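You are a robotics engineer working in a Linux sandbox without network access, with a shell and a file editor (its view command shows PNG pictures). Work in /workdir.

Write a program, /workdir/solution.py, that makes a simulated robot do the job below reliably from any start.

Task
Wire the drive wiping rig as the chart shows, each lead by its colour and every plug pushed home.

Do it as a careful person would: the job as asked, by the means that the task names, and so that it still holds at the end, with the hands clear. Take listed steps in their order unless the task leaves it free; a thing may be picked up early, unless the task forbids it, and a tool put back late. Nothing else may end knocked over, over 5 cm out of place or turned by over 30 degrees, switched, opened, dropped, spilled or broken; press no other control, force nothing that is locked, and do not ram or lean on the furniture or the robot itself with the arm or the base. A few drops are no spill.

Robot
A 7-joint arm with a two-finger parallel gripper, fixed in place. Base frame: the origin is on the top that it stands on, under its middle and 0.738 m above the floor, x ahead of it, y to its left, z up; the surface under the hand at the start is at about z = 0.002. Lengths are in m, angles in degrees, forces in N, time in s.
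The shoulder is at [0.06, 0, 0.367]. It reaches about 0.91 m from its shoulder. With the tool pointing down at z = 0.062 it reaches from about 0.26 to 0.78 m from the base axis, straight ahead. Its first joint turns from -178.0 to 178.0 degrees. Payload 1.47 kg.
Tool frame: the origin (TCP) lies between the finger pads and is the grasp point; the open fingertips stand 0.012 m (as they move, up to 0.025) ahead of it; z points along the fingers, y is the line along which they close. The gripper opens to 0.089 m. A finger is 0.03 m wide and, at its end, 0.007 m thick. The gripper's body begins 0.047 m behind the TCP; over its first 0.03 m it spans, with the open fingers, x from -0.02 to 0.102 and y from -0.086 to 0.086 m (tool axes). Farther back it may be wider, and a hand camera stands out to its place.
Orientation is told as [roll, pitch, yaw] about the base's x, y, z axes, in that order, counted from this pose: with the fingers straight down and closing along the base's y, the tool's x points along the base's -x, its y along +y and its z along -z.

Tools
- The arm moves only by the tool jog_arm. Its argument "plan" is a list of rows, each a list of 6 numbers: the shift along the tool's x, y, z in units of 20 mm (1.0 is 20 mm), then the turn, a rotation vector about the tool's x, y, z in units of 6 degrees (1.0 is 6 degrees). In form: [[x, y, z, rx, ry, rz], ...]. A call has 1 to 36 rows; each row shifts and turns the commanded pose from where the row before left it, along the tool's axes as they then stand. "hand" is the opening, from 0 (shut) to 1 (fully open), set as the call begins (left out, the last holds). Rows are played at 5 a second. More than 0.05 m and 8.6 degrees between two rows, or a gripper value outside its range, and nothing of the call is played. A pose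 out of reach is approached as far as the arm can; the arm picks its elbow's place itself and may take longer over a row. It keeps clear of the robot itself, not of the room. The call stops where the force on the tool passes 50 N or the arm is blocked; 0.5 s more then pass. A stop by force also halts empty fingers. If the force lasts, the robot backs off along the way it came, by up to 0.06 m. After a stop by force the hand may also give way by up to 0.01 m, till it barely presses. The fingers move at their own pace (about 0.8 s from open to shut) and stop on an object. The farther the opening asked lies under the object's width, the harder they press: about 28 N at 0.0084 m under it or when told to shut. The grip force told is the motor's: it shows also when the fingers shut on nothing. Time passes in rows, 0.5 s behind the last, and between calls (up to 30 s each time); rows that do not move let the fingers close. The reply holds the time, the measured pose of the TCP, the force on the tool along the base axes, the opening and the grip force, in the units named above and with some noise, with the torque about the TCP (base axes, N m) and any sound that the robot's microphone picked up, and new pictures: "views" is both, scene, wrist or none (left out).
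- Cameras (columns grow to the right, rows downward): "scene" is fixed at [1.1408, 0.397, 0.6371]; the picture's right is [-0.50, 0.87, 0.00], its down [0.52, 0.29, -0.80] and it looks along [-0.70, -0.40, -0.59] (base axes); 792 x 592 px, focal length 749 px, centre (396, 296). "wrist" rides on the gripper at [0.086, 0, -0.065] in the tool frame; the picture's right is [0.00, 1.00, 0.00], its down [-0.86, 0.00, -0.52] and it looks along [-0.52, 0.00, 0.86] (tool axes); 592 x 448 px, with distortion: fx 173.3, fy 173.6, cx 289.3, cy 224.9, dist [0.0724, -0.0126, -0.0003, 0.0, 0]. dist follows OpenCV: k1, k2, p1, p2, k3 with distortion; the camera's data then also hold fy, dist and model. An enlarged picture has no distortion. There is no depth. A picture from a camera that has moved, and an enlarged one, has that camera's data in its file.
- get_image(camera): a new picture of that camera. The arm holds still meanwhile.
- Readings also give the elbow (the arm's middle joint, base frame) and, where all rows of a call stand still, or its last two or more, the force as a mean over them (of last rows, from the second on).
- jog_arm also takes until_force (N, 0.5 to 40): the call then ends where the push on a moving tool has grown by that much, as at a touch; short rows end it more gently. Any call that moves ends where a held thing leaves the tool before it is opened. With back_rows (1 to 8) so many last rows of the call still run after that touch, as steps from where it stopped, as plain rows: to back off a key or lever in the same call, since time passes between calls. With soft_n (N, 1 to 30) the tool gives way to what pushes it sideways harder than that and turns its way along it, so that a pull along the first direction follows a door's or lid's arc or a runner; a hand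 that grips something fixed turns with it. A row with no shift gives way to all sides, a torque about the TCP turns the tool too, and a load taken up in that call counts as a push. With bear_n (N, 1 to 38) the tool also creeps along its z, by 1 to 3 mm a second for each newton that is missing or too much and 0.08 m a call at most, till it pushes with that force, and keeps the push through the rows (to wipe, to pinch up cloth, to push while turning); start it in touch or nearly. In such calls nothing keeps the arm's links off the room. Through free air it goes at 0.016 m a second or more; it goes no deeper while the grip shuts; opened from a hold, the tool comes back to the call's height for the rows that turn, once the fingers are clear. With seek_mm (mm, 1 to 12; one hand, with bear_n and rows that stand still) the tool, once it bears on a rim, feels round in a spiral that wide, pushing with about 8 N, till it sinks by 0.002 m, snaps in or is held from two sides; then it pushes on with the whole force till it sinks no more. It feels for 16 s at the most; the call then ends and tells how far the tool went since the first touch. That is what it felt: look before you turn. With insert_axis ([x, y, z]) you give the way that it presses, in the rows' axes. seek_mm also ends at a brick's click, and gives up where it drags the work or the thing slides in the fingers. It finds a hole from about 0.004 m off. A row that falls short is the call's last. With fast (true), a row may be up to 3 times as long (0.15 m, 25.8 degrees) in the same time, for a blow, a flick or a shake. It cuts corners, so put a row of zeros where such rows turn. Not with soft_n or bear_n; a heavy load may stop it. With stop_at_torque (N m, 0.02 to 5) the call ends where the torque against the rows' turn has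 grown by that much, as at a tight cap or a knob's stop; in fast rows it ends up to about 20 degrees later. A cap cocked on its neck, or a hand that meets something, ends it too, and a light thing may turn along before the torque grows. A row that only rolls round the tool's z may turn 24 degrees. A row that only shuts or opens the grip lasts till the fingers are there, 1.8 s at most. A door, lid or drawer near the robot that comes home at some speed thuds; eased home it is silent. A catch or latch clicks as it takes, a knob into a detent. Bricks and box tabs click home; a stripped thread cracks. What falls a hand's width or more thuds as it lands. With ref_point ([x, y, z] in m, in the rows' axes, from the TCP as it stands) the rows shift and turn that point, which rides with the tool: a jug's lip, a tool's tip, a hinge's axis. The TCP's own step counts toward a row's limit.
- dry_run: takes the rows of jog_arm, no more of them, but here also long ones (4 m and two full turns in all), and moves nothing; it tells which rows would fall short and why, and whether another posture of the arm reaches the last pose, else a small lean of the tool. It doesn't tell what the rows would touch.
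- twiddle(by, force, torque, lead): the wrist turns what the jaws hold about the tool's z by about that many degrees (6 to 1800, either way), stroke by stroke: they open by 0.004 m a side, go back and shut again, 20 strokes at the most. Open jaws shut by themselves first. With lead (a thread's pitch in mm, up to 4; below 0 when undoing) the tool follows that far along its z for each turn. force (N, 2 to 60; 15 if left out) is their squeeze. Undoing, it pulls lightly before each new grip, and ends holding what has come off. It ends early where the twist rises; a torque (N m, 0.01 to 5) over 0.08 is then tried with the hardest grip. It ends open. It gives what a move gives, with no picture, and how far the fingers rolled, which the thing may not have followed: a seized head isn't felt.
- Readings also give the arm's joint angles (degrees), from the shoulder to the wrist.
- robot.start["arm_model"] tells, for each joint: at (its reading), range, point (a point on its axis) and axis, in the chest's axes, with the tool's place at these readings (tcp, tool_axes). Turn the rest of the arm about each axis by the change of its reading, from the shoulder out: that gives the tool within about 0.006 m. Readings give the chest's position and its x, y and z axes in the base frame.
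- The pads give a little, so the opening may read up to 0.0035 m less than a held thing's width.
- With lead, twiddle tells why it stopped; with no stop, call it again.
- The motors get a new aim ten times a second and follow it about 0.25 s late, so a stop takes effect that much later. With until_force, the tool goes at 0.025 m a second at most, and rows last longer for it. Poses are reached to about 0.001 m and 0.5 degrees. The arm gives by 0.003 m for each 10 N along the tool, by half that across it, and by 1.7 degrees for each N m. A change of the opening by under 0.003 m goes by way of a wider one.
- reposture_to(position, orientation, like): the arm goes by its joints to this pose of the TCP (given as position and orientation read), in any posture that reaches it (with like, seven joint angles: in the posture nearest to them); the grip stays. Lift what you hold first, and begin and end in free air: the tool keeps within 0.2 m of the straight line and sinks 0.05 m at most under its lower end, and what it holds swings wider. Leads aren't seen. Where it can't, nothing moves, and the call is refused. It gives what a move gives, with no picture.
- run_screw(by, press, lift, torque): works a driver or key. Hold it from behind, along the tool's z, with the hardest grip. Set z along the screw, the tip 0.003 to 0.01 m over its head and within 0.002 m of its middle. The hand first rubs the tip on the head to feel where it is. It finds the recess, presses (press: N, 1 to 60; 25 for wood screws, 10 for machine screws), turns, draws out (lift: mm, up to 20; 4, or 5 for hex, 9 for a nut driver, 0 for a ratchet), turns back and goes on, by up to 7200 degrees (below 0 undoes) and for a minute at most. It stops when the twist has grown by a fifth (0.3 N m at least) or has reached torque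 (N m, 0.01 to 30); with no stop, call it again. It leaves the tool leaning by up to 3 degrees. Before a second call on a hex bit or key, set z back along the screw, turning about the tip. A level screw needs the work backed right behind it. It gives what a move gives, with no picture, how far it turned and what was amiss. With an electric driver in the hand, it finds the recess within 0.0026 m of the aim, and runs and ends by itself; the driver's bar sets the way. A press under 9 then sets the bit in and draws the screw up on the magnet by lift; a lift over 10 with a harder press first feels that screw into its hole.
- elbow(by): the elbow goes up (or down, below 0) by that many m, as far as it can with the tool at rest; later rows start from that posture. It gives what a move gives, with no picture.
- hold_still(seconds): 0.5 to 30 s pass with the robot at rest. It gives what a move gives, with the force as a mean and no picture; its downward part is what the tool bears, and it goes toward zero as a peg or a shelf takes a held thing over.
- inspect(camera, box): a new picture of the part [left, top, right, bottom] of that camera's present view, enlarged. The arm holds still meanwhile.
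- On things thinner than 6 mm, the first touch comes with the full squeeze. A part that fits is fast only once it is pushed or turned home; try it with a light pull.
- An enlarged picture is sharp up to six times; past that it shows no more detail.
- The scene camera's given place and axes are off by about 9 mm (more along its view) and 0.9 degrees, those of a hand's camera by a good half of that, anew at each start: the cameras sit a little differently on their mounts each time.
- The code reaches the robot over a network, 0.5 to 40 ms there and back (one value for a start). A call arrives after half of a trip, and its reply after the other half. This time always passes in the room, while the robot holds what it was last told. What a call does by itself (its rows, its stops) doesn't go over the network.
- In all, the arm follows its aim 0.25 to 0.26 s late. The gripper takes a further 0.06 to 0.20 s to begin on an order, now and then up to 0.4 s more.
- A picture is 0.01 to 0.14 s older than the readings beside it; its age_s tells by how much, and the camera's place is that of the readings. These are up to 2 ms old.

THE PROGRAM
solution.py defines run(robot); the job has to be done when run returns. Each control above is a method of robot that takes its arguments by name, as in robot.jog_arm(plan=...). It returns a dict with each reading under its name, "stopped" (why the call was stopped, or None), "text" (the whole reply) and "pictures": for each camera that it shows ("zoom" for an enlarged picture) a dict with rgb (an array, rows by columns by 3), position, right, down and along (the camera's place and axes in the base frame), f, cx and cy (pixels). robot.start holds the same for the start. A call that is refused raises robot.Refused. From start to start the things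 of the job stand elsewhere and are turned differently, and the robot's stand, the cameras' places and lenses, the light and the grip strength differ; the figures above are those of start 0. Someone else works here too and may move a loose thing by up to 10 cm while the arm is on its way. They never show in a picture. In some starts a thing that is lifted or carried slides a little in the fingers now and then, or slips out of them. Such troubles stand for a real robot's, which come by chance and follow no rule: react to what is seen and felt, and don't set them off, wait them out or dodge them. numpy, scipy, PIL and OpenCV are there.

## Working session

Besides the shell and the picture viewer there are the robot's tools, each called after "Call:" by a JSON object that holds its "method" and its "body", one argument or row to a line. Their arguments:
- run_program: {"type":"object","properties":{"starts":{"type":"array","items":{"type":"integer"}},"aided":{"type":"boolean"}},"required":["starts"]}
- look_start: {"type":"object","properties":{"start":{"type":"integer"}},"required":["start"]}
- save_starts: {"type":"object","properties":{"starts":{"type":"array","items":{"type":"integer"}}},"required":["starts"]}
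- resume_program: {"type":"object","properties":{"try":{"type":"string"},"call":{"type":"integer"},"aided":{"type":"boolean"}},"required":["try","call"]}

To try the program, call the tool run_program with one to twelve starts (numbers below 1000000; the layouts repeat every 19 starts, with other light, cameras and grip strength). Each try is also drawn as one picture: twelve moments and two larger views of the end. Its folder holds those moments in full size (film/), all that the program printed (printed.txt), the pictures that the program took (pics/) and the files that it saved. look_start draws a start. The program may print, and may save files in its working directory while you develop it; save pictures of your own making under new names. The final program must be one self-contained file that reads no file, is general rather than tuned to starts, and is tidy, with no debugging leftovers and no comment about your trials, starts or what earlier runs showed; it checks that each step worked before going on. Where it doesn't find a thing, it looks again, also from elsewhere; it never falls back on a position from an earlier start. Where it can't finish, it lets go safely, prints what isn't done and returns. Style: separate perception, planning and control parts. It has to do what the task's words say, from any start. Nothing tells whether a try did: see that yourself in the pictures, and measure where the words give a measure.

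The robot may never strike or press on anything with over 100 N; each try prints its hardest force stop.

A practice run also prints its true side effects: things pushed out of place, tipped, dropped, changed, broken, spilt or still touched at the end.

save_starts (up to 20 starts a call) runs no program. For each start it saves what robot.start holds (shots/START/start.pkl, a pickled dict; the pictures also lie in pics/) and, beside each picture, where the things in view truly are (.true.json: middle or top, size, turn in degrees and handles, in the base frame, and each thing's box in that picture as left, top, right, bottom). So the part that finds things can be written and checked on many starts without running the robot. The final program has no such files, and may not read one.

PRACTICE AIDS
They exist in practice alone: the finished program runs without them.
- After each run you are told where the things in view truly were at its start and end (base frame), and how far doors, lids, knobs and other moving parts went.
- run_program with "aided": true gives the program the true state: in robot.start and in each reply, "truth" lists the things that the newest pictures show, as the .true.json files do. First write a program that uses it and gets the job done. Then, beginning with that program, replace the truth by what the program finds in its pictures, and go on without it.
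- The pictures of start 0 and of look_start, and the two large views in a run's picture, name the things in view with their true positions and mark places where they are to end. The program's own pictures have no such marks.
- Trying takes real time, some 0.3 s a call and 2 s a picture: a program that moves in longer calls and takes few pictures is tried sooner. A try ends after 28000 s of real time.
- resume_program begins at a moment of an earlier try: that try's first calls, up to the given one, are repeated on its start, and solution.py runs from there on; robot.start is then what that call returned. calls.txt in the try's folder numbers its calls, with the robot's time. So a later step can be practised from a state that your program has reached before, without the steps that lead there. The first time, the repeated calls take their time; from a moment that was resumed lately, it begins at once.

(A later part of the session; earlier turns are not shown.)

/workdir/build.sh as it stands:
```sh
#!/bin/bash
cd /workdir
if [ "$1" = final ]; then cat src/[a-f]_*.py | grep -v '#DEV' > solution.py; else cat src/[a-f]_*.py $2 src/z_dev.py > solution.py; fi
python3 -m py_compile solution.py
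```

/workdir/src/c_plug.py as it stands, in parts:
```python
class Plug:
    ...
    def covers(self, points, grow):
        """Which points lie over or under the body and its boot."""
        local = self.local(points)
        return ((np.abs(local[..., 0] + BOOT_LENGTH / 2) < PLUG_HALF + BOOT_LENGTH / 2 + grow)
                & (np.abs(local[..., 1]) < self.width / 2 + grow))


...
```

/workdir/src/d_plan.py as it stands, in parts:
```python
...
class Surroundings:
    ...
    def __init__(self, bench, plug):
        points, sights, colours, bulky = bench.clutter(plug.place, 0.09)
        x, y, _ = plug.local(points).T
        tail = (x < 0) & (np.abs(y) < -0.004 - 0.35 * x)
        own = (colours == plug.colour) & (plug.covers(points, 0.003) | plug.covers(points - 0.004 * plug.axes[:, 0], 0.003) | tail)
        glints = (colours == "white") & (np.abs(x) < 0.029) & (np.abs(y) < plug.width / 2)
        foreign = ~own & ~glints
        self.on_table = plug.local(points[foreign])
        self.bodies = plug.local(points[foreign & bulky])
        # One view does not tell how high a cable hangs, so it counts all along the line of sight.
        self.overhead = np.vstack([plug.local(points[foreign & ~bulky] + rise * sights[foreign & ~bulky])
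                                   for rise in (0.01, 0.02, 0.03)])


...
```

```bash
              for side in (0, -4, 4, -8, 8, -14, 14) for reverse in (False, True)]
    styles += [(shift, 0, 0, reverse) for shift in (-0.008, -0.017, 0.012, 0.024) for reverse in (False, True)]
    styles.sort(key=lambda style: 1000 * abs(style[0]) + abs(style[1]) + 2 * abs(style[2]) + style[3])
    makeshift = None
    for style in styles:
        floor, play = rig.table_z, 0.005
        fingers = (np.array([style[0] - 0.004, 0.0]), FINGER_HALF + 0.002)
        if around and count_within(around.on_table, *fingers, plug.width / 2 + 0.0135) > 5:
            floor, play = rig.table_z + CABLE_WIDTH, 0.0025
            if count_within(around.bodies, *fingers, plug.width / 2 + 0.0095) > 5:
                continue
        grip = body_grip(plug, floor, play, *style)
        if grip and (grip.true or not makeshift) and can_reach(rig, grip):
            if grip.true:
                return grip
            makeshift = grip
    return makeshift


def plan_sweep(rig, plug, grip, around):
    """If cables hang over a plug: the offset at which the shut fingers can come down to sweep them aside."""
    middle = plug.local(grip.fingertips)
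    if count_within(around.overhead, middle, FINGER_HALF + 0.002, grip.gap / 2 + FINGER_THICK + 0.001) <= 8:
        return None
    offsets = block(np.arange(-0.04, 0.041, 0.004), np.arange(-0.03, 0.031, 0.002), [0.0])
    costs = [0.001 * count_within(around.overhead, middle + offset, FINGER_HALF + 0.002, FINGER_THICK + 0.0025)
             + 3 * abs(offset[0]) + abs(offset[1]) for offset in offsets]
    for offset in offsets[np.argsort(costs)] @ turn(UP, plug.heading).T:
        if hand_is_clear(rig, grip.position + offset + grip.sink * UP, grip.axes, 0.0):
            return offset
    return None


def room_map(bench, colour):
    """For each cell, the distance to the nearest other lead."""
    others = cv2.morphologyEx(np.uint8(bench.others(colour)), cv2.MORPH_OPEN, disc(1))
    return cv2.distanceTransform(1 - others, cv2.DIST_L2, 3) / 1000


def awkwardness(bench, room, plug):
    """0 for a place where a plug lies free and is easy to take, more the worse it is."""
    rig = bench.rig
    d = rig.local(plug.place)[1]
    grip = body_grip(plug, rig.table_z)
    cost = 12 * max(0.0, 0.032 - room[bench.cells(plug.place)])
    cost += 10 * max(0.0, 0.085 - d) + 20 * max(0.0, d - 0.24)
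    cost += 6 * max(0.0, 0.03 - spare_reach(*grip.above())) + 0.3 * (not can_reach(rig, grip, 0.012))
    return cost + sum(20 * max(0.0, np.linalg.norm(anchor - plug.place) - 0.28) for anchor in rig.anchors(plug.colour))


def plan_lay_down(bench, plug, grip):
    """The grip in which to lay a held plug down again, near by and where it is easy to take."""
    rig, room = bench.rig, room_map(bench, plug.colour)
    options = []
    for place in rig.corners(np.arange(-0.28, 0.29, 0.02), np.arange(0.07, 0.24, 0.02), [plug.place[2]]):
        for slant in np.radians((0, -25, 25)):
            swing = wrap(rig.heading + slant - plug.heading)
            effort = np.linalg.norm(place - plug.place) + 0.02 * abs(swing) + 0.03 * abs(slant)
            options.append((effort, plug.at(place, turn(UP, swing) @ plug.axes)))
    best = (np.inf, grip)
    for effort, laid in sorted(options, key=lambda option: option[0]):
        if effort >= best[0]:
            break
        cost = effort + awkwardness(bench, room, laid)
        if cost < best[0] and can_reach(rig, grip.following(plug, laid)):
            best = (cost, grip.following(plug, laid))
    return best[1]


def cable_grip(bench, colour, place, towards, shunned):
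    """A pinch on a piece of cable near a place, best astride the bearing towards; None if it isn't free."""
    found = bench.cable_at(colour, place)
    if found is None:
        return None
    middle, bearing = found
    points, _, colours, bulky = bench.clutter(middle, 0.04)
    x, y, _ = np.abs((points - middle) @ turn(UP, bearing)).T
    if ((x < 0.017) & (y < 0.015) & ((colours != colour) | bulky | (y > 0.0065))).sum() > 5:
        return None
    if bench.rig.local(middle)[1] > 0.29 or any(np.linalg.norm((middle - spot)[:2]) < 0.02 for spot in shunned):
        return None
    if np.cos(bearing - towards) < 0:
        bearing += np.pi
    for back in (0, 10, -10):
        for heading in (bearing, bearing + np.pi):
            axes = tool_axes(heading, back)
            ends = np.r_[middle[:2], bench.rig.table_z + FINGER_HALF * abs(axes[2, 0])]
            grip = Grip(ends - FINGER_END * axes[:, 2], axes, 0.014)
            if can_reach(bench.rig, grip):
                return grip
    return None


def plan_tow(bench, plug, shunned):
    """A pinch on a plug's cable and the pull that draws the plug to a better place; or None."""
    rig, room = bench.rig, room_map(bench, plug.colour)
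    best, tried = (np.inf, None), 0
    for length, place in bench.follow(plug.colour, plug.place):
        to_plug = plug.place - place
        towards = np.arctan2(to_plug[1], to_plug[0])
        grip = cable_grip(bench, plug.colour, place, towards, shunned) if length > 0.025 else None
        if grip is None:
            continue
        for way in np.radians(np.arange(0, 360, 20)):
            for pull in (0.05, 0.08, 0.11, 0.15, 0.2, 0.25):
                end = place + pull * unit(way)
                trail = plug.place - end
                heading = np.arctan2(trail[1], trail[0])
                lag = 0.6 * length + 0.4 * np.linalg.norm(to_plug)
                if np.linalg.norm(trail) - lag < 0.035 or not 0.09 < rig.local(end)[1] < 0.29:
                    continue
                if any(np.linalg.norm(anchor - end) > 0.38 - length for anchor in rig.anchors(plug.colour)):
                    continue
                crowded = room[bench.cells(np.linspace(place, end, 20))] < 0.015
                cost = pull * (1 + 3 * crowded.mean()) + 0.5 * length + 0.06 * abs(wrap(heading - rig.heading))
                if cost < best[0]:
                    cost += awkwardness(bench, room, plug.at(end + lag * unit(heading), turn(UP, heading)))
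                if cost < best[0] and can_reach(rig, Grip(grip.position + end - place, grip.axes, grip.gap)):
                    best = (cost, (grip, end - place))
        tried += 1
        if tried >= 6 and best[1] is not None:
            break
    return best[1]


def seat(rig, index, colour, proud=0.0):
    """A plug in a socket, standing out of its home position by proud."""
    return Plug(colour, SOCKET_KIND[index], rig.socket(index) + (PLUG_HALF + proud) * rig.out,
                turn(UP, rig.heading))


def between_fingers(plug, pose):
    """A gripped plug's pose in the tool's frame; the fingers centre it and set it square."""
    local = plug.carried(pose, IN_TOOL)
    pitch = np.arctan2(local.axes[2, 0], -local.axes[0, 0])
    return plug.at(local.place * [1, 0, 1], TOOL_DOWN @ turn([0, 1, 0], pitch))


def fit_to_insert(held):
    """Whether a plug sits deep enough in the fingers, and stands out far enough in front of them."""
    fingers = (block((-FINGER_HALF, FINGER_HALF), (0,), (-0.005, FINGER_END)) - held.place) @ held.axes
    ends = fingers[fingers[:, 2].argsort()[:2]]
    return (0.002 < fingers[:, 0].max() < PLUG_HALF - 0.0005 and ends[:, 2].mean() < 0.003
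            and -held.axes[2, 2] > np.cos(np.radians(22)))


def insertion_pose(rig, index, held, proud):
    """The tool pose that puts a plug (held: its pose in the tool's frame) in line with a socket.

    A round plug may roll, which lets the hand lean to a socket at the end of its reach.
    """
    home = seat(rig, index, held.colour)
    for roll in (0, 3, 6, 9, 12, 16, 20) if held.kind == "power" else (0,):
        axes = home.axes @ turn([1, 0, 0], np.radians(roll)) @ held.axes.T
        position = home.place - axes @ held.place
        if spare_reach(position, axes) > 0.025:
            break
    return position + proud * rig.out, axes


def choose_plug(bench, chart, setbacks):
    """The loose plug to deal with next and its socket, or None if the map shows none.

    A lead that is begun is finished first. A lead waits while a loose one lies on it, which
    it would drag along, and a socket waits while a loose plug lies close in front of it.
    """
    rig, pairs, options = bench.rig, [], []
    for colour in sorted(set(chart)):
        empty = [i for i, name in enumerate(chart) if name == colour and i not in rig.seated]
        plugs = bench.plugs(colour, SOCKET_KIND[empty[0]])[:len(empty)] if empty else []
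        pairs += zip(sorted(plugs, key=lambda plug: rig.local(plug.place)[0]), empty)
    for plug, index in pairs:
        grip = plan_plug_grip(rig, plug)
        cost = 0.15 * setbacks[index] - 0.2 * bool(rig.anchors(plug.colour)) + 0.02 * (not (grip and grip.true))
        cost += 0.3 * np.ptp(SOCKET_S[np.array(chart) == plug.colour])
        cost += 0.25 * any(bench.crosses(upper, plug.colour)
                           for upper in {other.colour for other, _ in pairs} - {plug.colour})
        for other, _ in pairs:
            s, d, _ = rig.local(other.place)
            if other is not plug:
                cost += 0.6 * np.clip((0.05 - abs(s - SOCKET_S[index])) / 0.02, 0, 1) * np.clip((0.1 - d) / 0.05, 0, 1)
                cost += 0.1 * np.linalg.norm(other.place - rig.socket(index)) * (other.colour == plug.colour)
        options.append((cost, plug, index))
    print('  costs', [(o[1].colour[0], o[2], round(o[0], 2)) for o in options]) #DEV
    return min(options, key=lambda option: option[0])[1:] if options else None


def plan_path(rig, start, goal, gap, height):
    """Tool poses that lead up, across at a safe height and down to a goal, the way round that the wrist allows."""
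    headings = [heading_of(axes) for _, axes in (start, goal)]
    swing = wrap(headings[1] - headings[0])
    wrist = wrist_angle(start[0], headings[0]) - wrist_angle(goal[0], headings[1])
    swing += 2 * np.pi * round((wrist - swing) / (2 * np.pi))
    leans = [turn(UP, -heading) @ axes for heading, (_, axes) in zip(headings, (start, goal))]
    tilt = Rotation.from_matrix(leans[0].T @ leans[1]).as_rotvec()
    for level in (height, max(height, 0.13), max(height, 0.16)):
        first, last = (np.r_[position[:2], max(position[2], level)] for position, _ in (start, goal))
        across = [(first + share * (last - first),
                   turn(UP, headings[0] + share * swing) @ leans[0] @ Rotation.from_rotvec(share * tilt).as_matrix())
                  for share in np.linspace(0, 1, 9)]
        if all(hand_is_clear(rig, *pose, gap) for pose in across):
            break
    return across[::4] + [goal]


EOF
python3 - <<'EOF'
def sub(path, old, new, count=1):
    s = open(path).read()
    assert old in s, (path, old)
    open(path, 'w').write(s.replace(old, new, count))
p='/workdir/src/e_arm.py'
sub(p, '''        self._note(robot.start)
''', '''        self.shut = False
        self.heard_pop = False
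        self._note(robot.start)
''')
sub(p, '''        self.heard = str(reply.get("heard") or "")
''', '''        self.joints = reply["joint angles"]
        self.heard = self._listen(reply)

    def _listen(self, reply):
        heard = str(reply.get("heard") or "")
        self.heard_pop |= "pop" in heard
        return heard

    @property
    def holding(self):
        return self.shut and self.gap > 0.0012

    @property
    def contorted(self):
        """Whether the elbow has swung far out or the wrist has flipped over."""
        return abs(self.joints[2]) > 45 or abs(self.joints[4]) > 60 or self.joints[5] < 0
''')
sub(p, '''            options["hand"] = float(np.clip(gap / 0.089, 0, 1))
''', '''            options["hand"] = float(np.clip(gap / WIDE_OPEN, 0, 1))
            self.shut = gap == 0
''')
sub(p, '''        self._note(self.robot.reposture_to(position=position.tolist(), orientation=angles.tolist(),
                                           like=[float(angle) for angle in like]))
        self.aim = self.pose
''', '''        try:
            self._note(self.robot.reposture_to(position=position.tolist(), orientation=angles.tolist(),
                                               like=[float(angle) for angle in like]))
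        except self.robot.Refused as refusal:
            print('REFUSED', refusal) #DEV
            return False
        self.aim = self.pose
        return not self.stopped
''')
sub(p, '''        """Reach a pose in free air with the elbow up and the wrist well inside its range."""''',
 '''        """Reach a pose in free air with the elbow up and the wrist well inside its range; tells if it did."""''')
sub(p, '''        fingers = [self.position + block(''', '''        self._listen(reply)
        fingers = [self.position + block(''')
EOF
cat > src/f_job.py <<'EOF'
CARRY_HEIGHT = 0.088
MOST_STEPS = 45
MOST_SETBACKS = 9


class Job:
    """The steps of the wiring, each checked before the next one."""

    def __init__(self, robot):
        self.robot = robot
        self.arm = Arm(robot)
        self.rig = None
        self.chart = None
        self.setbacks = [0] * len(SOCKET_S)
        self.failed_pinches = []

    def travel(self, goal, height=CARRY_HEIGHT, **options):
        arm = self.arm
        path = plan_path(self.rig, arm.aim, goal, max(arm.gap, options.get("gap") or 0), height)
        if not arm.move(*path, rest=1, **options) or not arm.is_at(goal, 0.008):
            raise Setback("the hand was stopped on its way")

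    def straighten_up(self):
        """Bring the hand high over the mat, facing the row, with the arm in its best posture."""
        arm, rig = self.arm, self.rig
        for s, height in ((-0.05, 0.36), (0.05, 0.36), (0.0, 0.45)):
            over = rig.point(s, 0.15, height)
            arm.move((np.r_[arm.position[:2], max(arm.position[2], 0.2)], arm.aim[1]), (over, arm.aim[1]))
            if arm.take_posture(over, tool_axes(rig.heading)):
                break

    # ---- getting to know the rig ------------------------------------------------------
    def overviews(self):
        """Pictures of the bench: first those at hand, then new ones with the arm swung elsewhere."""
        arm = self.arm
        yield from (View(self.robot.start["pictures"][camera]) for camera in ("scene", "wrist"))
        for bearing in np.radians((0, -45, 45)):
            arm.move((np.r_[arm.position[:2], 0.4], arm.aim[1]), (0.42 * unit(bearing) + 0.45 * UP, arm.aim[1]))
            for camera in ("scene", "wrist"):
                yield View(self.robot.get_image(camera=camera)["pictures"][camera])

    def find_row(self):
        """Find the boxes and measure them with the hand camera; tells whether that worked."""
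        arm = self.arm
        for overview in self.overviews():
            rough = self.rig = find_rig(overview)
            if rough is None:
                continue
            arm.mount = np.zeros(7)
            self.straighten_up()
            arm.move(arm.camera_at(rough.point(0, 0.23, 0.18), tool_axes(rough.heading, 32)), rest=2, gap=WIDE_OPEN)
            view = arm.look(rough.corners((-0.29, 0.29), (0.0,), (0, 0.07)))
            self.rig = match_row(view, rough)
            if self.rig is not None and self.calibrate(view):
                return True
        return False

    def calibrate(self, first_view):
        """Fit the row's place and the camera's mount to the sockets as seen from several sides."""
        arm, sightings = self.arm, []

        def sight(view, reach):
            pixels = [(index, spot_socket(view, self.rig, index, reach)) for index in range(len(SOCKET_S))]
            sightings.extend((view.picture, index, pixel) for index, pixel in pixels if pixel is not None)
            self.rig, arm.mount, miss = adjust(sightings, self.rig, arm.mount)
            print('cal', len(sightings), (self.rig.params * 1000).round(1), (arm.mount * 1000).round(1), round(miss, 2)) #DEV
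            return miss

        miss = sight(first_view, 0.005)
        if len(sightings) < 5:
            return False
        for s, swing, back, side in ((0.13, 20, 20, 15), (0.05, -25, 25, 0), (-0.14, -20, 15, -12), (-0.05, 25, 5, 0)):
            axes = tool_axes(self.rig.heading + np.radians(swing), back, side)
            place = self.rig.point(s, 0, SOCKET_Z) - 0.2 * axes @ arm.camera_axes[:, 2]
            arm.move(arm.camera_at(place, axes), rest=2)
            miss = sight(arm.look(self.rig.corners((s - 0.11, s + 0.11), (0,), (0.02, 0.055))), 0.008)
        if len(sightings) < 14 or miss > 0.7:
            return False
        self.travel((self.rig.point(0, 0.05, 0.065), tool_axes(self.rig.heading)))
        return sight(arm.look(self.rig.corners((-0.05, 0.05), (0,), (0.02, 0.055))), 0.004) < 0.7

    def study_chart(self):
        """Read which colour goes where; tells whether that worked."""
        for s, d, back in ((0, 0.2, 55), (-0.06, 0.26, 60), (0.06, 0.16, 50), (0, 0.12, 55)):
            self.travel(self.arm.camera_at(self.rig.point(s, d, 0.22), tool_axes(self.rig.heading, back)), height=0.16)
            self.chart = read_chart(self.arm.look(self.rig.corners((-0.33, 0.33), (-0.27,), (0.1, 0.27))), self.rig)
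            if self.chart:
                return True
        return False

    # ---- looking at the leads ---------------------------------------------------------
    def survey(self, stations):
        """A new map of the leads, from above these (s, d) places."""
        rig, arm = self.rig, self.arm
        bench = Bench(rig)
        if arm.contorted:
            self.straighten_up()
        for s, d in sorted(stations, key=lambda station: abs(station[0] - rig.local(arm.position)[0])):
            self.travel(arm.camera_at(rig.point(s, d, 0.3), tool_axes(rig.heading)), step=0.048, gap=0.03)
            bench.add(arm.look(rig.corners((s - 0.25, s + 0.25), (d - 0.3, d + 0.1), (0,))))
        return bench

    def search(self):
        """Look for a loose plug, from other places too if need be. Gives the map, the plug and its socket."""
        usual, others = ((-0.14, 0.22), (0.16, 0.22)), (((-0.17, 0.3), (0.2, 0.3)), ((0.0, 0.3),))
        for stations in (usual, *others):
            bench = self.survey(stations)
            choice = choose_plug(bench, self.chart, self.setbacks)
            dev_bench(bench, choice) #DEV
            if choice:
                return (bench, *choice)
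        return bench, None, min(self.empty_sockets(), key=self.setbacks.__getitem__)

    def empty_sockets(self):
        return [index for index in range(len(SOCKET_S)) if index not in self.rig.seated]

    def sight_plug(self, bench, plug):
        """Measure a loose plug from above it, and map its surroundings anew."""
        view = self.arm.look(plug.corners(0.04))
        bench.add(view)
        fits = [fit_lying_plug(plug, view, self.rig.table_z)]
        if fits[0][1] < 0.9:
            fits += [fit_lying_plug(other, view, self.rig.table_z) for other in bench.plugs(plug.colour, plug.kind)
                     if np.linalg.norm(other.place - plug.place) < 0.03]
        fitted, agreed = max(fits, key=lambda fit: fit[1])
        dev_plug('sight', fitted, agreed) #DEV
        if agreed < 0.5 or not bench.has(fitted):
            raise Setback(f"the {plug.colour} plug is not where it was seen")
        return fitted

    def sight_held(self, held):
        """Measure how the plug now sits between the fingers; None if it can't be made out."""
        arm = self.arm
        if abs(arm.gap - held.width) > 0.004:
            raise Setback(f"the {held.colour} plug has slipped")
        expected = held.carried(IN_TOOL, arm.pose)
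        view = arm.look(expected.corners(0.012))
        fitted, agreed = fit_plug(expected, [view], (0.003, 0.001, 0.003, 0.005, 0.05, 0.01))
        dev_plug('expected', expected, 0); dev_plug('held', fitted, agreed) #DEV
        if agreed < 0.5:
            return None
        if np.abs(fitted.corners() - expected.corners()).max() < 0.0025:
            return held
        return between_fingers(fitted, arm.pose)

    def sight_seats(self):
        """Look at the sockets from close by. Gives the plugs of the right colour that are seen in them."""
        arm, rig, found = self.arm, self.rig, {}
        groups = [(0, 1, 2), (3, 4, 5, 6), (7, 8, 9)][::1 if rig.local(arm.position)[0] < 0 else -1]
        for group in groups:
            places = SOCKET_S[list(group)]
            self.travel((rig.point(places.mean(), 0, 0.115), tool_axes(rig.heading)), gap=WIDE_OPEN)
            view = arm.look(rig.corners((places.min() - 0.02, places.max() + 0.02), (-0.01, 0.055), (0.03, 0.045)))
            for index in group:
                fits = [fit_plug(seat(rig, index, self.chart[index], proud), [view],
                                 (0.01, 0.002, 0.0005, 0.1, 0.03, 0.1), reach=0.004) for proud in (0.0, 0.006)]
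                plug, agreed = max(fits, key=lambda fit: fit[1])
                dev_plug(f'seat {index} proud {(rig.local(plug.place)[1] - PLUG_HALF) * 1000:.1f}', plug, agreed) #DEV
                if agreed > 0.5:
                    found[index] = plug
                elif index in rig.seated and len(group) > 1:
                    groups.append((index,))
        return found

    # ---- handling ---------------------------------------------------------------------
    def come_down(self, plug, grip, sweep):
        """Bring the open fingers to just above a plug, sweeping aside the cables that hang over it."""
        arm = self.arm
        over = grip.above(grip.sink + 0.002)
        if sweep is None:
            return self.travel(over, step=0.03, gap=grip.gap)
        print('sweep', (plug.local(plug.place + sweep) * 1000).round()) #DEV
        self.travel((over[0] + sweep + 0.035 * UP, grip.axes), gap=0.0)
        if not arm.move((over[0] + sweep, grip.axes), over, step=0.004, until_force=5):
            raise Setback(f"the cables over the {plug.colour} plug do not give way")
        arm.move(rest=2, gap=grip.gap)

    def grasp(self, plug, grip):
        """Lower the fingers beside a plug and shut them on it."""
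        arm = self.arm
        arm.settle(grip.above(grip.sink + 0.002))
        if not arm.move(grip.above(), step=0.005, until_force=5):
            arm.shift(0.001 * UP)
            if arm.position[2] > grip.position[2] + grip.sink - 0.004:
                raise Setback(f"something lies under the fingers beside the {plug.colour} plug")
        arm.move(rest=3, gap=0.0)
        if arm.gap < 0.011:
            raise Setback(f"the fingers missed the {plug.colour} plug")

    def pick_up(self, bench, plug):
        """Take a loose plug. Gives the plug as it lay and the grip on it, or None if there is no grip."""
        arm, rig = self.arm, self.rig
        grip = plan_plug_grip(rig, plug)
        if grip is None:
            return None
        self.travel(grip.above(0.075), gap=grip.gap)
        plug = self.sight_plug(bench, plug)
        around = Surroundings(bench, plug)
        grip = plan_plug_grip(rig, plug, around)
        if grip is None:
            return None
        sweep = plan_sweep(rig, plug, grip, around)
        self.come_down(plug, grip, sweep)
        now, agreed = fit_lying_plug(plug, arm.look(plug.corners(0.012)), rig.table_z)
        dev_plug('sight', now, agreed) #DEV
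        grip = grip.following(plug, now)
        if agreed < 0.5 or not hand_is_clear(rig, *grip.above(), grip.gap, margin=0.0):
            raise Setback(f"the {plug.colour} plug has moved")
        self.grasp(now, grip)
        grip = Grip(*arm.pose, grip.gap, grip.sink, grip.true and abs(arm.gap - plug.width) < 0.0015)
        print('grip', grip.true, round(arm.gap * 1000, 1)) #DEV
        d = rig.local(now.place)[1]
        if sweep is not None or any(np.linalg.norm(other.place - now.place) < 0.06 for other in rig.seated.values()):
            self.carry((arm.aim[0] + max(0.09 - d, 0.015) * rig.out + 0.005 * UP, arm.aim[1]), plug.colour, direct=True)
        return now, grip

    def carry(self, goal, colour, direct=False):
        """Move a held plug, feeling for a taut cable if the other end is plugged in."""
        options = {"until_force": 7} if direct or self.rig.anchors(colour) else {}
        if not direct:
            self.travel(goal, step=0.025, **options)
        elif not self.arm.move(goal, step=0.01, **options):
            raise Setback(f"the {colour} plug is caught or has slipped")

    def lay_down(self, release, colour):
        """Carry a held plug to a release pose, set it down there and lift the open hand off."""
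        self.carry(release.above(0.015), colour)
        self.arm.move(release.above(0.0005), step=0.005, until_force=4)
        self.let_go(release.gap)

    def let_go(self, gap):
        arm = self.arm
        arm.move(rest=2, gap=max(gap, arm.gap + 0.005))
        arm.shift(max(CARRY_HEIGHT - arm.position[2], 0.01) * UP, step=0.02)

    def tow(self, bench, plug):
        """Draw a plug that is hidden, hemmed in or out of reach to a better place by its cable."""
        arm = self.arm
        plan = plan_tow(bench, plug, self.failed_pinches)
        if plan is None:
            self.failed_pinches.clear()
            raise Setback(f"no way to get hold of the {plug.colour} lead")
        rough, pull = plan
        print('tow', (self.rig.local(rough.position) * 1000).round(), (pull * 1000).round()) #DEV
        self.failed_pinches.append(rough.fingertips)
        self.travel(rough.above(0.075), gap=rough.gap)
        bench.add(arm.look(rough.fingertips + block((-0.06, 0.06), (-0.06, 0.06), (0,))))
        spots = rough.fingertips + block(np.linspace(-0.03, 0.03, 7), np.linspace(-0.03, 0.03, 7), [PLUG_HEIGHT / 2])
        grips = (cable_grip(bench, plug.colour, spot, heading_of(rough.axes), ())
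                 for spot in sorted(spots, key=lambda spot: np.linalg.norm(spot - rough.fingertips)))
        grip = next(filter(None, grips), None)
        if grip is None:
            raise Setback(f"the {plug.colour} cable does not lie free where it was seen")
        self.travel(grip.above(0.018))
        arm.move(grip.above(-0.004), step=0.003, until_force=3)
        arm.move(rest=3, gap=0.0)
        if not arm.holding:
            raise Setback(f"the fingers missed the {plug.colour} cable")
        arm.shift(0.008 * UP)
        if not arm.shift(pull, step=0.004, until_force=5):
            raise Setback(f"the {plug.colour} cable is caught or has slipped")
        self.let_go(grip.gap)
        self.failed_pinches.clear()

    def push_home(self, index, held):
        """Feel for the socket and push the held plug in; if it snaps, let go of it. Tells whether it did."""
        arm, rig = self.arm, self.rig
        tip = held.place + (PLUG_HALF + TIP_LENGTH) * held.axes[:, 0]
        arm.move(rest=3, bear_n=17, seek_mm=5, insert_axis=(arm.axes.T @ -rig.out).tolist(), ref_point=tip.tolist())
        arm.aim = arm.pose
        proud = rig.local(held.carried(IN_TOOL, arm.pose).place)[1] - PLUG_HALF
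        dev_plug('pushed', held.carried(IN_TOOL, arm.pose), proud * 1000) #DEV
        if "snap" not in arm.heard and arm.holding and proud < 0.7 * TIP_LENGTH:
            arm.shift(-0.035 * rig.out, step=0.002, until_force=24)
            arm.aim = arm.pose
        if "snap" not in arm.heard:
            print('NO SNAP') #DEV
            return False
        rig.seated[index] = seat(rig, index, held.colour)
        self.let_go(held.width + 0.008)
        return True

    def insert(self, index, held):
        """Push the plug that is held in front of its socket home; tells whether that worked."""
        arm, rig = self.arm, self.rig
        for _ in range(2):
            held = self.sight_held(held)
            if held is None or not fit_to_insert(held):
                print('UNFIT') #DEV
                return False
            arm.settle(insertion_pose(rig, index, held, TIP_LENGTH + 0.003), 0.0008)
            if self.push_home(index, held):
                return True
            self.back_out(index, held)
        return False

    def back_out(self, index, held):
        self.arm.shift(0.02 * self.rig.out, step=0.004)
        self.arm.settle(insertion_pose(self.rig, index, held, TIP_LENGTH + 0.012), 0.002)

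    def wire(self, bench, plug, index):
        """One step towards getting a loose plug into its socket."""
        rig = self.rig
        stubborn = self.setbacks[index] % 3 == 0 < self.setbacks[index]
        taken = None if plug is None or stubborn else self.pick_up(bench, plug)
        if taken is None:
            plug = plug or bench.loose_end(self.chart[index], SOCKET_KIND[index])
            if plug is None:
                raise Setback(f"the {self.chart[index]} lead is not to be seen")
            return self.tow(bench, plug)
        plug, grip = taken
        held = between_fingers(plug, grip.above())
        if grip.true:
            position, axes = insertion_pose(rig, index, held, 0.06)
            self.carry((np.r_[position[:2], CARRY_HEIGHT], axes), plug.colour)
            self.carry(insertion_pose(rig, index, held, TIP_LENGTH + 0.012), plug.colour)
        if not (grip.true and self.insert(index, held)):
            self.lay_down(plan_lay_down(bench, plug, grip), plug.colour)

    def check_seats(self):
        """Look which plugs are in their sockets, and seat anew those that stand proud."""
        arm, rig = self.arm, self.rig
        found = self.sight_seats()
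        arm.heard_pop = False
        for index in list(rig.seated):
            if index not in found or rig.local(found[index].place)[1] - PLUG_HALF > 0.002:
                print(f"The {self.chart[index]} plug is not home in socket {index + 1}.")
                del rig.seated[index]
        for index in set(found) - set(rig.seated):
            plug = found[index]
            grip = body_grip(plug, rig.table_z, play=0.004)
            self.travel(grip.above(grip.sink + 0.002), gap=grip.gap)
            self.grasp(plug, grip)
            held = between_fingers(plug, arm.pose)
            self.back_out(index, held)
            if not self.insert(index, held):
                raise Setback(f"the {plug.colour} plug did not snap in")

    def recover(self):
        """After a setback: set down whatever is still held, and lift the hand clear."""
        arm, rig = self.arm, self.rig
        if arm.holding:
            arm.shift(max(0.1 - rig.local(arm.position)[1], 0.0) * rig.out, step=0.005, until_force=14)
            arm.shift((rig.table_z + FINGER_END + 0.002 - arm.position[2]) * UP, step=0.005, until_force=4)
        if arm.shut:
            self.let_go(0.0)
        else:
            arm.shift(max(CARRY_HEIGHT - arm.position[2], 0.0) * UP, step=0.02)

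    def wire_all(self):
        """Work until every plug is seen to be home, or nothing more can be done."""
        doubtful = False
        for _ in range(MOST_STEPS):
            index = None
            try:
                if doubtful or self.arm.heard_pop or not self.empty_sockets():
                    doubtful = False
                    self.check_seats()
                    if not self.empty_sockets() and not self.arm.heard_pop:
                        break
                    continue
                if all(self.setbacks[empty] >= MOST_SETBACKS for empty in self.empty_sockets()):
                    break
                bench, plug, index = self.search()
                doubtful = plug is None
                self.wire(bench, plug, index)
            except Setback as setback:
                print(f"Setback: {setback}.")
                doubtful |= self.rig.local(self.arm.position)[1] < 0.04
                self.recover()
            if index is not None and index not in self.rig.seated:
                self.setbacks[index] += 1
            if sum(self.setbacks) > 11: break #DEV

    def finish(self):
        """Take the open hand clear of the work."""
        if self.rig is not None:
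            self.recover()
            self.arm.shift(max(0.2 - self.arm.position[2], 0.0) * UP)
            self.arm.move((self.rig.point(-0.05, 0.15, 0.28), self.arm.aim[1]), gap=WIDE_OPEN)


def run(robot):
    job = Job(robot)
    try:
        if not job.find_row():
            raise Setback("the rig was not found")
        NOTES.update(rig=job.rig.params, mount=job.arm.mount, camera_place=job.arm.camera_place) #DEV
        if not job.study_chart():
            raise Setback("the chart could not be read")
    except Setback as setback:
        print(f"Not done: no lead is plugged in, as {setback}.")
    else:
        job.wire_all()
        for index in job.empty_sockets():
            print(f"Not done: socket {index + 1} from the blue dock's end lacks its {job.chart[index]} plug.")
        if not job.empty_sockets():
            print("All ten plugs are home.")
    job.finish()


EOF
python3 - <<'EOF'
def sub(path, old, new, count=1):
    s = open(path).read()
    assert old in s, (path, old)
    open(path, 'w').write(s.replace(old, new, count))
p='/workdir/src/b_rig.py'
sub(p,'def find_rig(views):','def find_rig(view):')
sub(p,'''    masks = [hue_masks(view.sample(grid)) for view in views]
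    seen = np.maximum(sum(view.shows(grid).astype(np.float32) for view in views), 1)
    share = {c: sum(m[c].astype(np.float32) for m in masks) / seen for c in ("green", "blue")}
''','''    masks = hue_masks(view.sample(grid))
''')
sub(p,'cv2.warpAffine(share[colour], warp, x.shape)','cv2.warpAffine(np.float32(masks[colour]), warp, x.shape)')
p='/workdir/src/z_dev.py'
sub(p,'list(b.seated)','list(b.rig.seated.values())')
EOF
cat > t9.py <<'EOF'
from off import *
import builtins
for run,maps in (('008_start0',[(20,[]),(60,[4,5]),(115,[4,5,7,8,0]),(134,[4,5,7,8,0,1]),(179,[4,5,7,8,0,1,6])]),('008_start10',[(20,[]),(78,[4,5,8]),(188,[4,5,8,0,1,6,3,9])]),('008_start1',[(20,[])]),('008_start3',[(20,[])])):
    D=load(run)
    for n,seated in maps:
        rig=Rig(*D['notes']['rig']); chart=['white','blue','white','yellow','red','red','blue','green','green','yellow']
        rig.seated={i:seat(rig,i,chart[i]) for i in seated}
        b=Bench(rig)
        ns=[e['n'] for e in D['log'] if e['name']=='inspect' and e['who'].startswith('survey') and e['n']<=n][-2:]
        for k in ns: b.add(view_of(D,k))
        t=time.time(); print(run,n,[(u[0],l[0]) for u in COLOURS for l in COLOURS if u!=l and b.crosses(u,l)])
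        p,i=choose_plug(b,chart,[0]*10); t1=time.time()-t
        ar=Surroundings(b,p); g=plan_plug_grip(rig,p,ar)
        print('  ->',p.colour,i,g and (g.true,round(g.sink,4),g.gap), g and plan_sweep(rig,p,g,ar),round(t1,1),round(time.time()-t,1), rig.local(b.loose_end(p.colour,p.kind).place).round(3), plan_tow(b,p,[]) is not None, round(time.time()-t,1))
EOF
./build.sh && python3 t9.py | sed 's/np.float64//g'
```

```text
008_start0 20 [('y', 'g'), ('w', 'b')]
  costs [('b', 1, (0.34)), ('b', 6, (0.41)), ('g', 7, (0.37)), ('g', 8, (0.8)), ('r', 4, (0.03)), ('r', 5, (0.03)), ('w', 0, (0.05)), ('w', 2, (0.06)), ('y', 3, (0.11)), ('y', 9, (0.1))]
  -> red 4 (False, (0.0135), 0.025) None 4.6 4.6 [-0.042  0.104  0.01 ] True 5.0
008_start0 60 [('y', 'g'), ('w', 'b')]
  costs [('b', 1, (0.34)), ('b', 6, (0.35)), ('g', 7, (0.37)), ('g', 8, (0.8)), ('w', 0, (0.05)), ('w', 2, (0.06)), ('y', 3, (0.11)), ('y', 9, (0.1))]
  -> white 0 (True, (0.0135), 0.025) None 3.2 3.2 [-0.244  0.127  0.01 ] True 3.8
008_start0 115 [('g', 'y'), ('w', 'b')]
  costs [('b', 1, (0.34)), ('b', 6, (0.35)), ('w', 2, (-0.17)), ('y', 3, (0.11))]
  -> white 2 (True, (0.0095), 0.02) [ 0.00157826 -0.00122845  0.        ] 1.9 2.2 [-0.229  0.273  0.01 ] True 2.8
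008_start0 134 [('y', 'g'), ('g', 'y'), ('w', 'b')]
  costs [('b', 6, (0.12)), ('w', 2, (-0.15)), ('y', 3, (0.11))]
  -> white 2 None None 1.2 1.3 [-0.252  0.224  0.01 ] True 1.6
008_start0 179 [('g', 'y'), ('b', 'r')]
  costs [('w', 2, (-0.17)), ('y', 3, (0.11))]
  -> white 2 (True, (0.0095), 0.02) [0.00693885 0.00196275 0.        ] 1.1 1.4 [-0.252  0.252  0.01 ] True 1.9
008_start10 20 [('r', 'b')]
  costs [('b', 1, (0.66)), ('b', 6, (0.94)), ('g', 7, (0.62)), ('g', 8, (0.31)), ('r', 4, (0.03)), ('r', 5, (0.03)), ('w', 0, (0.51)), ('w', 2, (0.05)), ('y', 3, (0.71)), ('y', 9, (0.1))]
  -> red 5 (False, (0.0135), 0.025) None 3.2 3.3 [-0.032  0.035  0.01 ] True 3.6
008_start10 78 [('y', 'g')]
  costs [('b', 1, (0.42)), ('b', 6, (0.68)), ('g', 7, (0.65)), ('w', 0, (0.51)), ('w', 2, (0.05)), ('y', 3, (0.11)), ('y', 9, (0.1))]
  -> white 2 (True, (0.0135), 0.025) None 1.7 1.7 [-0.291  0.061  0.01 ] True 2.0
008_start10 188 [('y', 'g'), ('y', 'b'), ('b', 'r')]
  costs [('g', 7, (-0.16)), ('w', 2, (-0.15))]
  -> green 7 (False, (0.0095), 0.023) [-0.00359518  0.00175348  0.        ] 0.9 1.1 [0.075 0.155 0.01 ] False 1.3
008_start1 20 [('b', 'w'), ('w', 'b')]
  costs [('b', 1, (0.34)), ('b', 6, (0.74)), ('g', 7, (0.45)), ('g', 8, (0.37)), ('r', 4, (0.03)), ('r', 5, (0.03)), ('w', 0, (0.31)), ('w', 2, (0.31)), ('y', 3, (0.11)), ('y', 9, (0.1))]
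  -> red 4 (True, (0.0135), 0.025) None 2.6 2.6 [-0.053  0.098  0.01 ] True 3.0
008_start3 20 [('w', 'b')]
  costs [('b', 1, (0.36)), ('b', 6, (0.35)), ('g', 7, (0.1)), ('g', 8, (0.34)), ('r', 4, (0.03)), ('r', 5, (0.03)), ('w', 0, (0.67)), ('w', 2, (0.66)), ('y', 3, (0.11)), ('y', 9, (0.1))]
  -> red 5 (True, (0.0135), 0.025) None 2.6 2.6 [0.072 0.126 0.009] True 3.0
```

```bash
cd /workdir && cat > sub.py <<'EOF'
def sub(path, old, new, count=1):
    path = path if path.startswith('/') else '/workdir/src/' + path
    s = open(path).read()
    assert old in s, (path, old)
    open(path, 'w').write(s.replace(old, new, count))
EOF
python3 - <<'EOF'
from sub import sub
sub('d_plan.py','''        tail = (x < 0) & (np.abs(y) < -0.004 - 0.35 * x)
        own = (colours == plug.colour) & (plug.covers(points, 0.003) | plug.covers(points - 0.004 * plug.axes[:, 0], 0.003) | tail)
        glints = (colours == "white") & (np.abs(x) < 0.029) & (np.abs(y) < plug.width / 2)
        foreign = ~own & ~glints
''','''        itself = (np.abs(x) < 0.024) & (np.abs(y) < plug.width / 2 + np.where(bulky, 0.005, 0.002))
        tail = np.abs(y) < -0.003 - 0.35 * x
        glints = (np.abs(x) < 0.029) & (np.abs(y) < plug.width / 2)
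        foreign = ~((colours == plug.colour) & (itself | tail)) & ~((colours == "white") & glints)
''')
EOF
./build.sh
```

```text
(no output)
```

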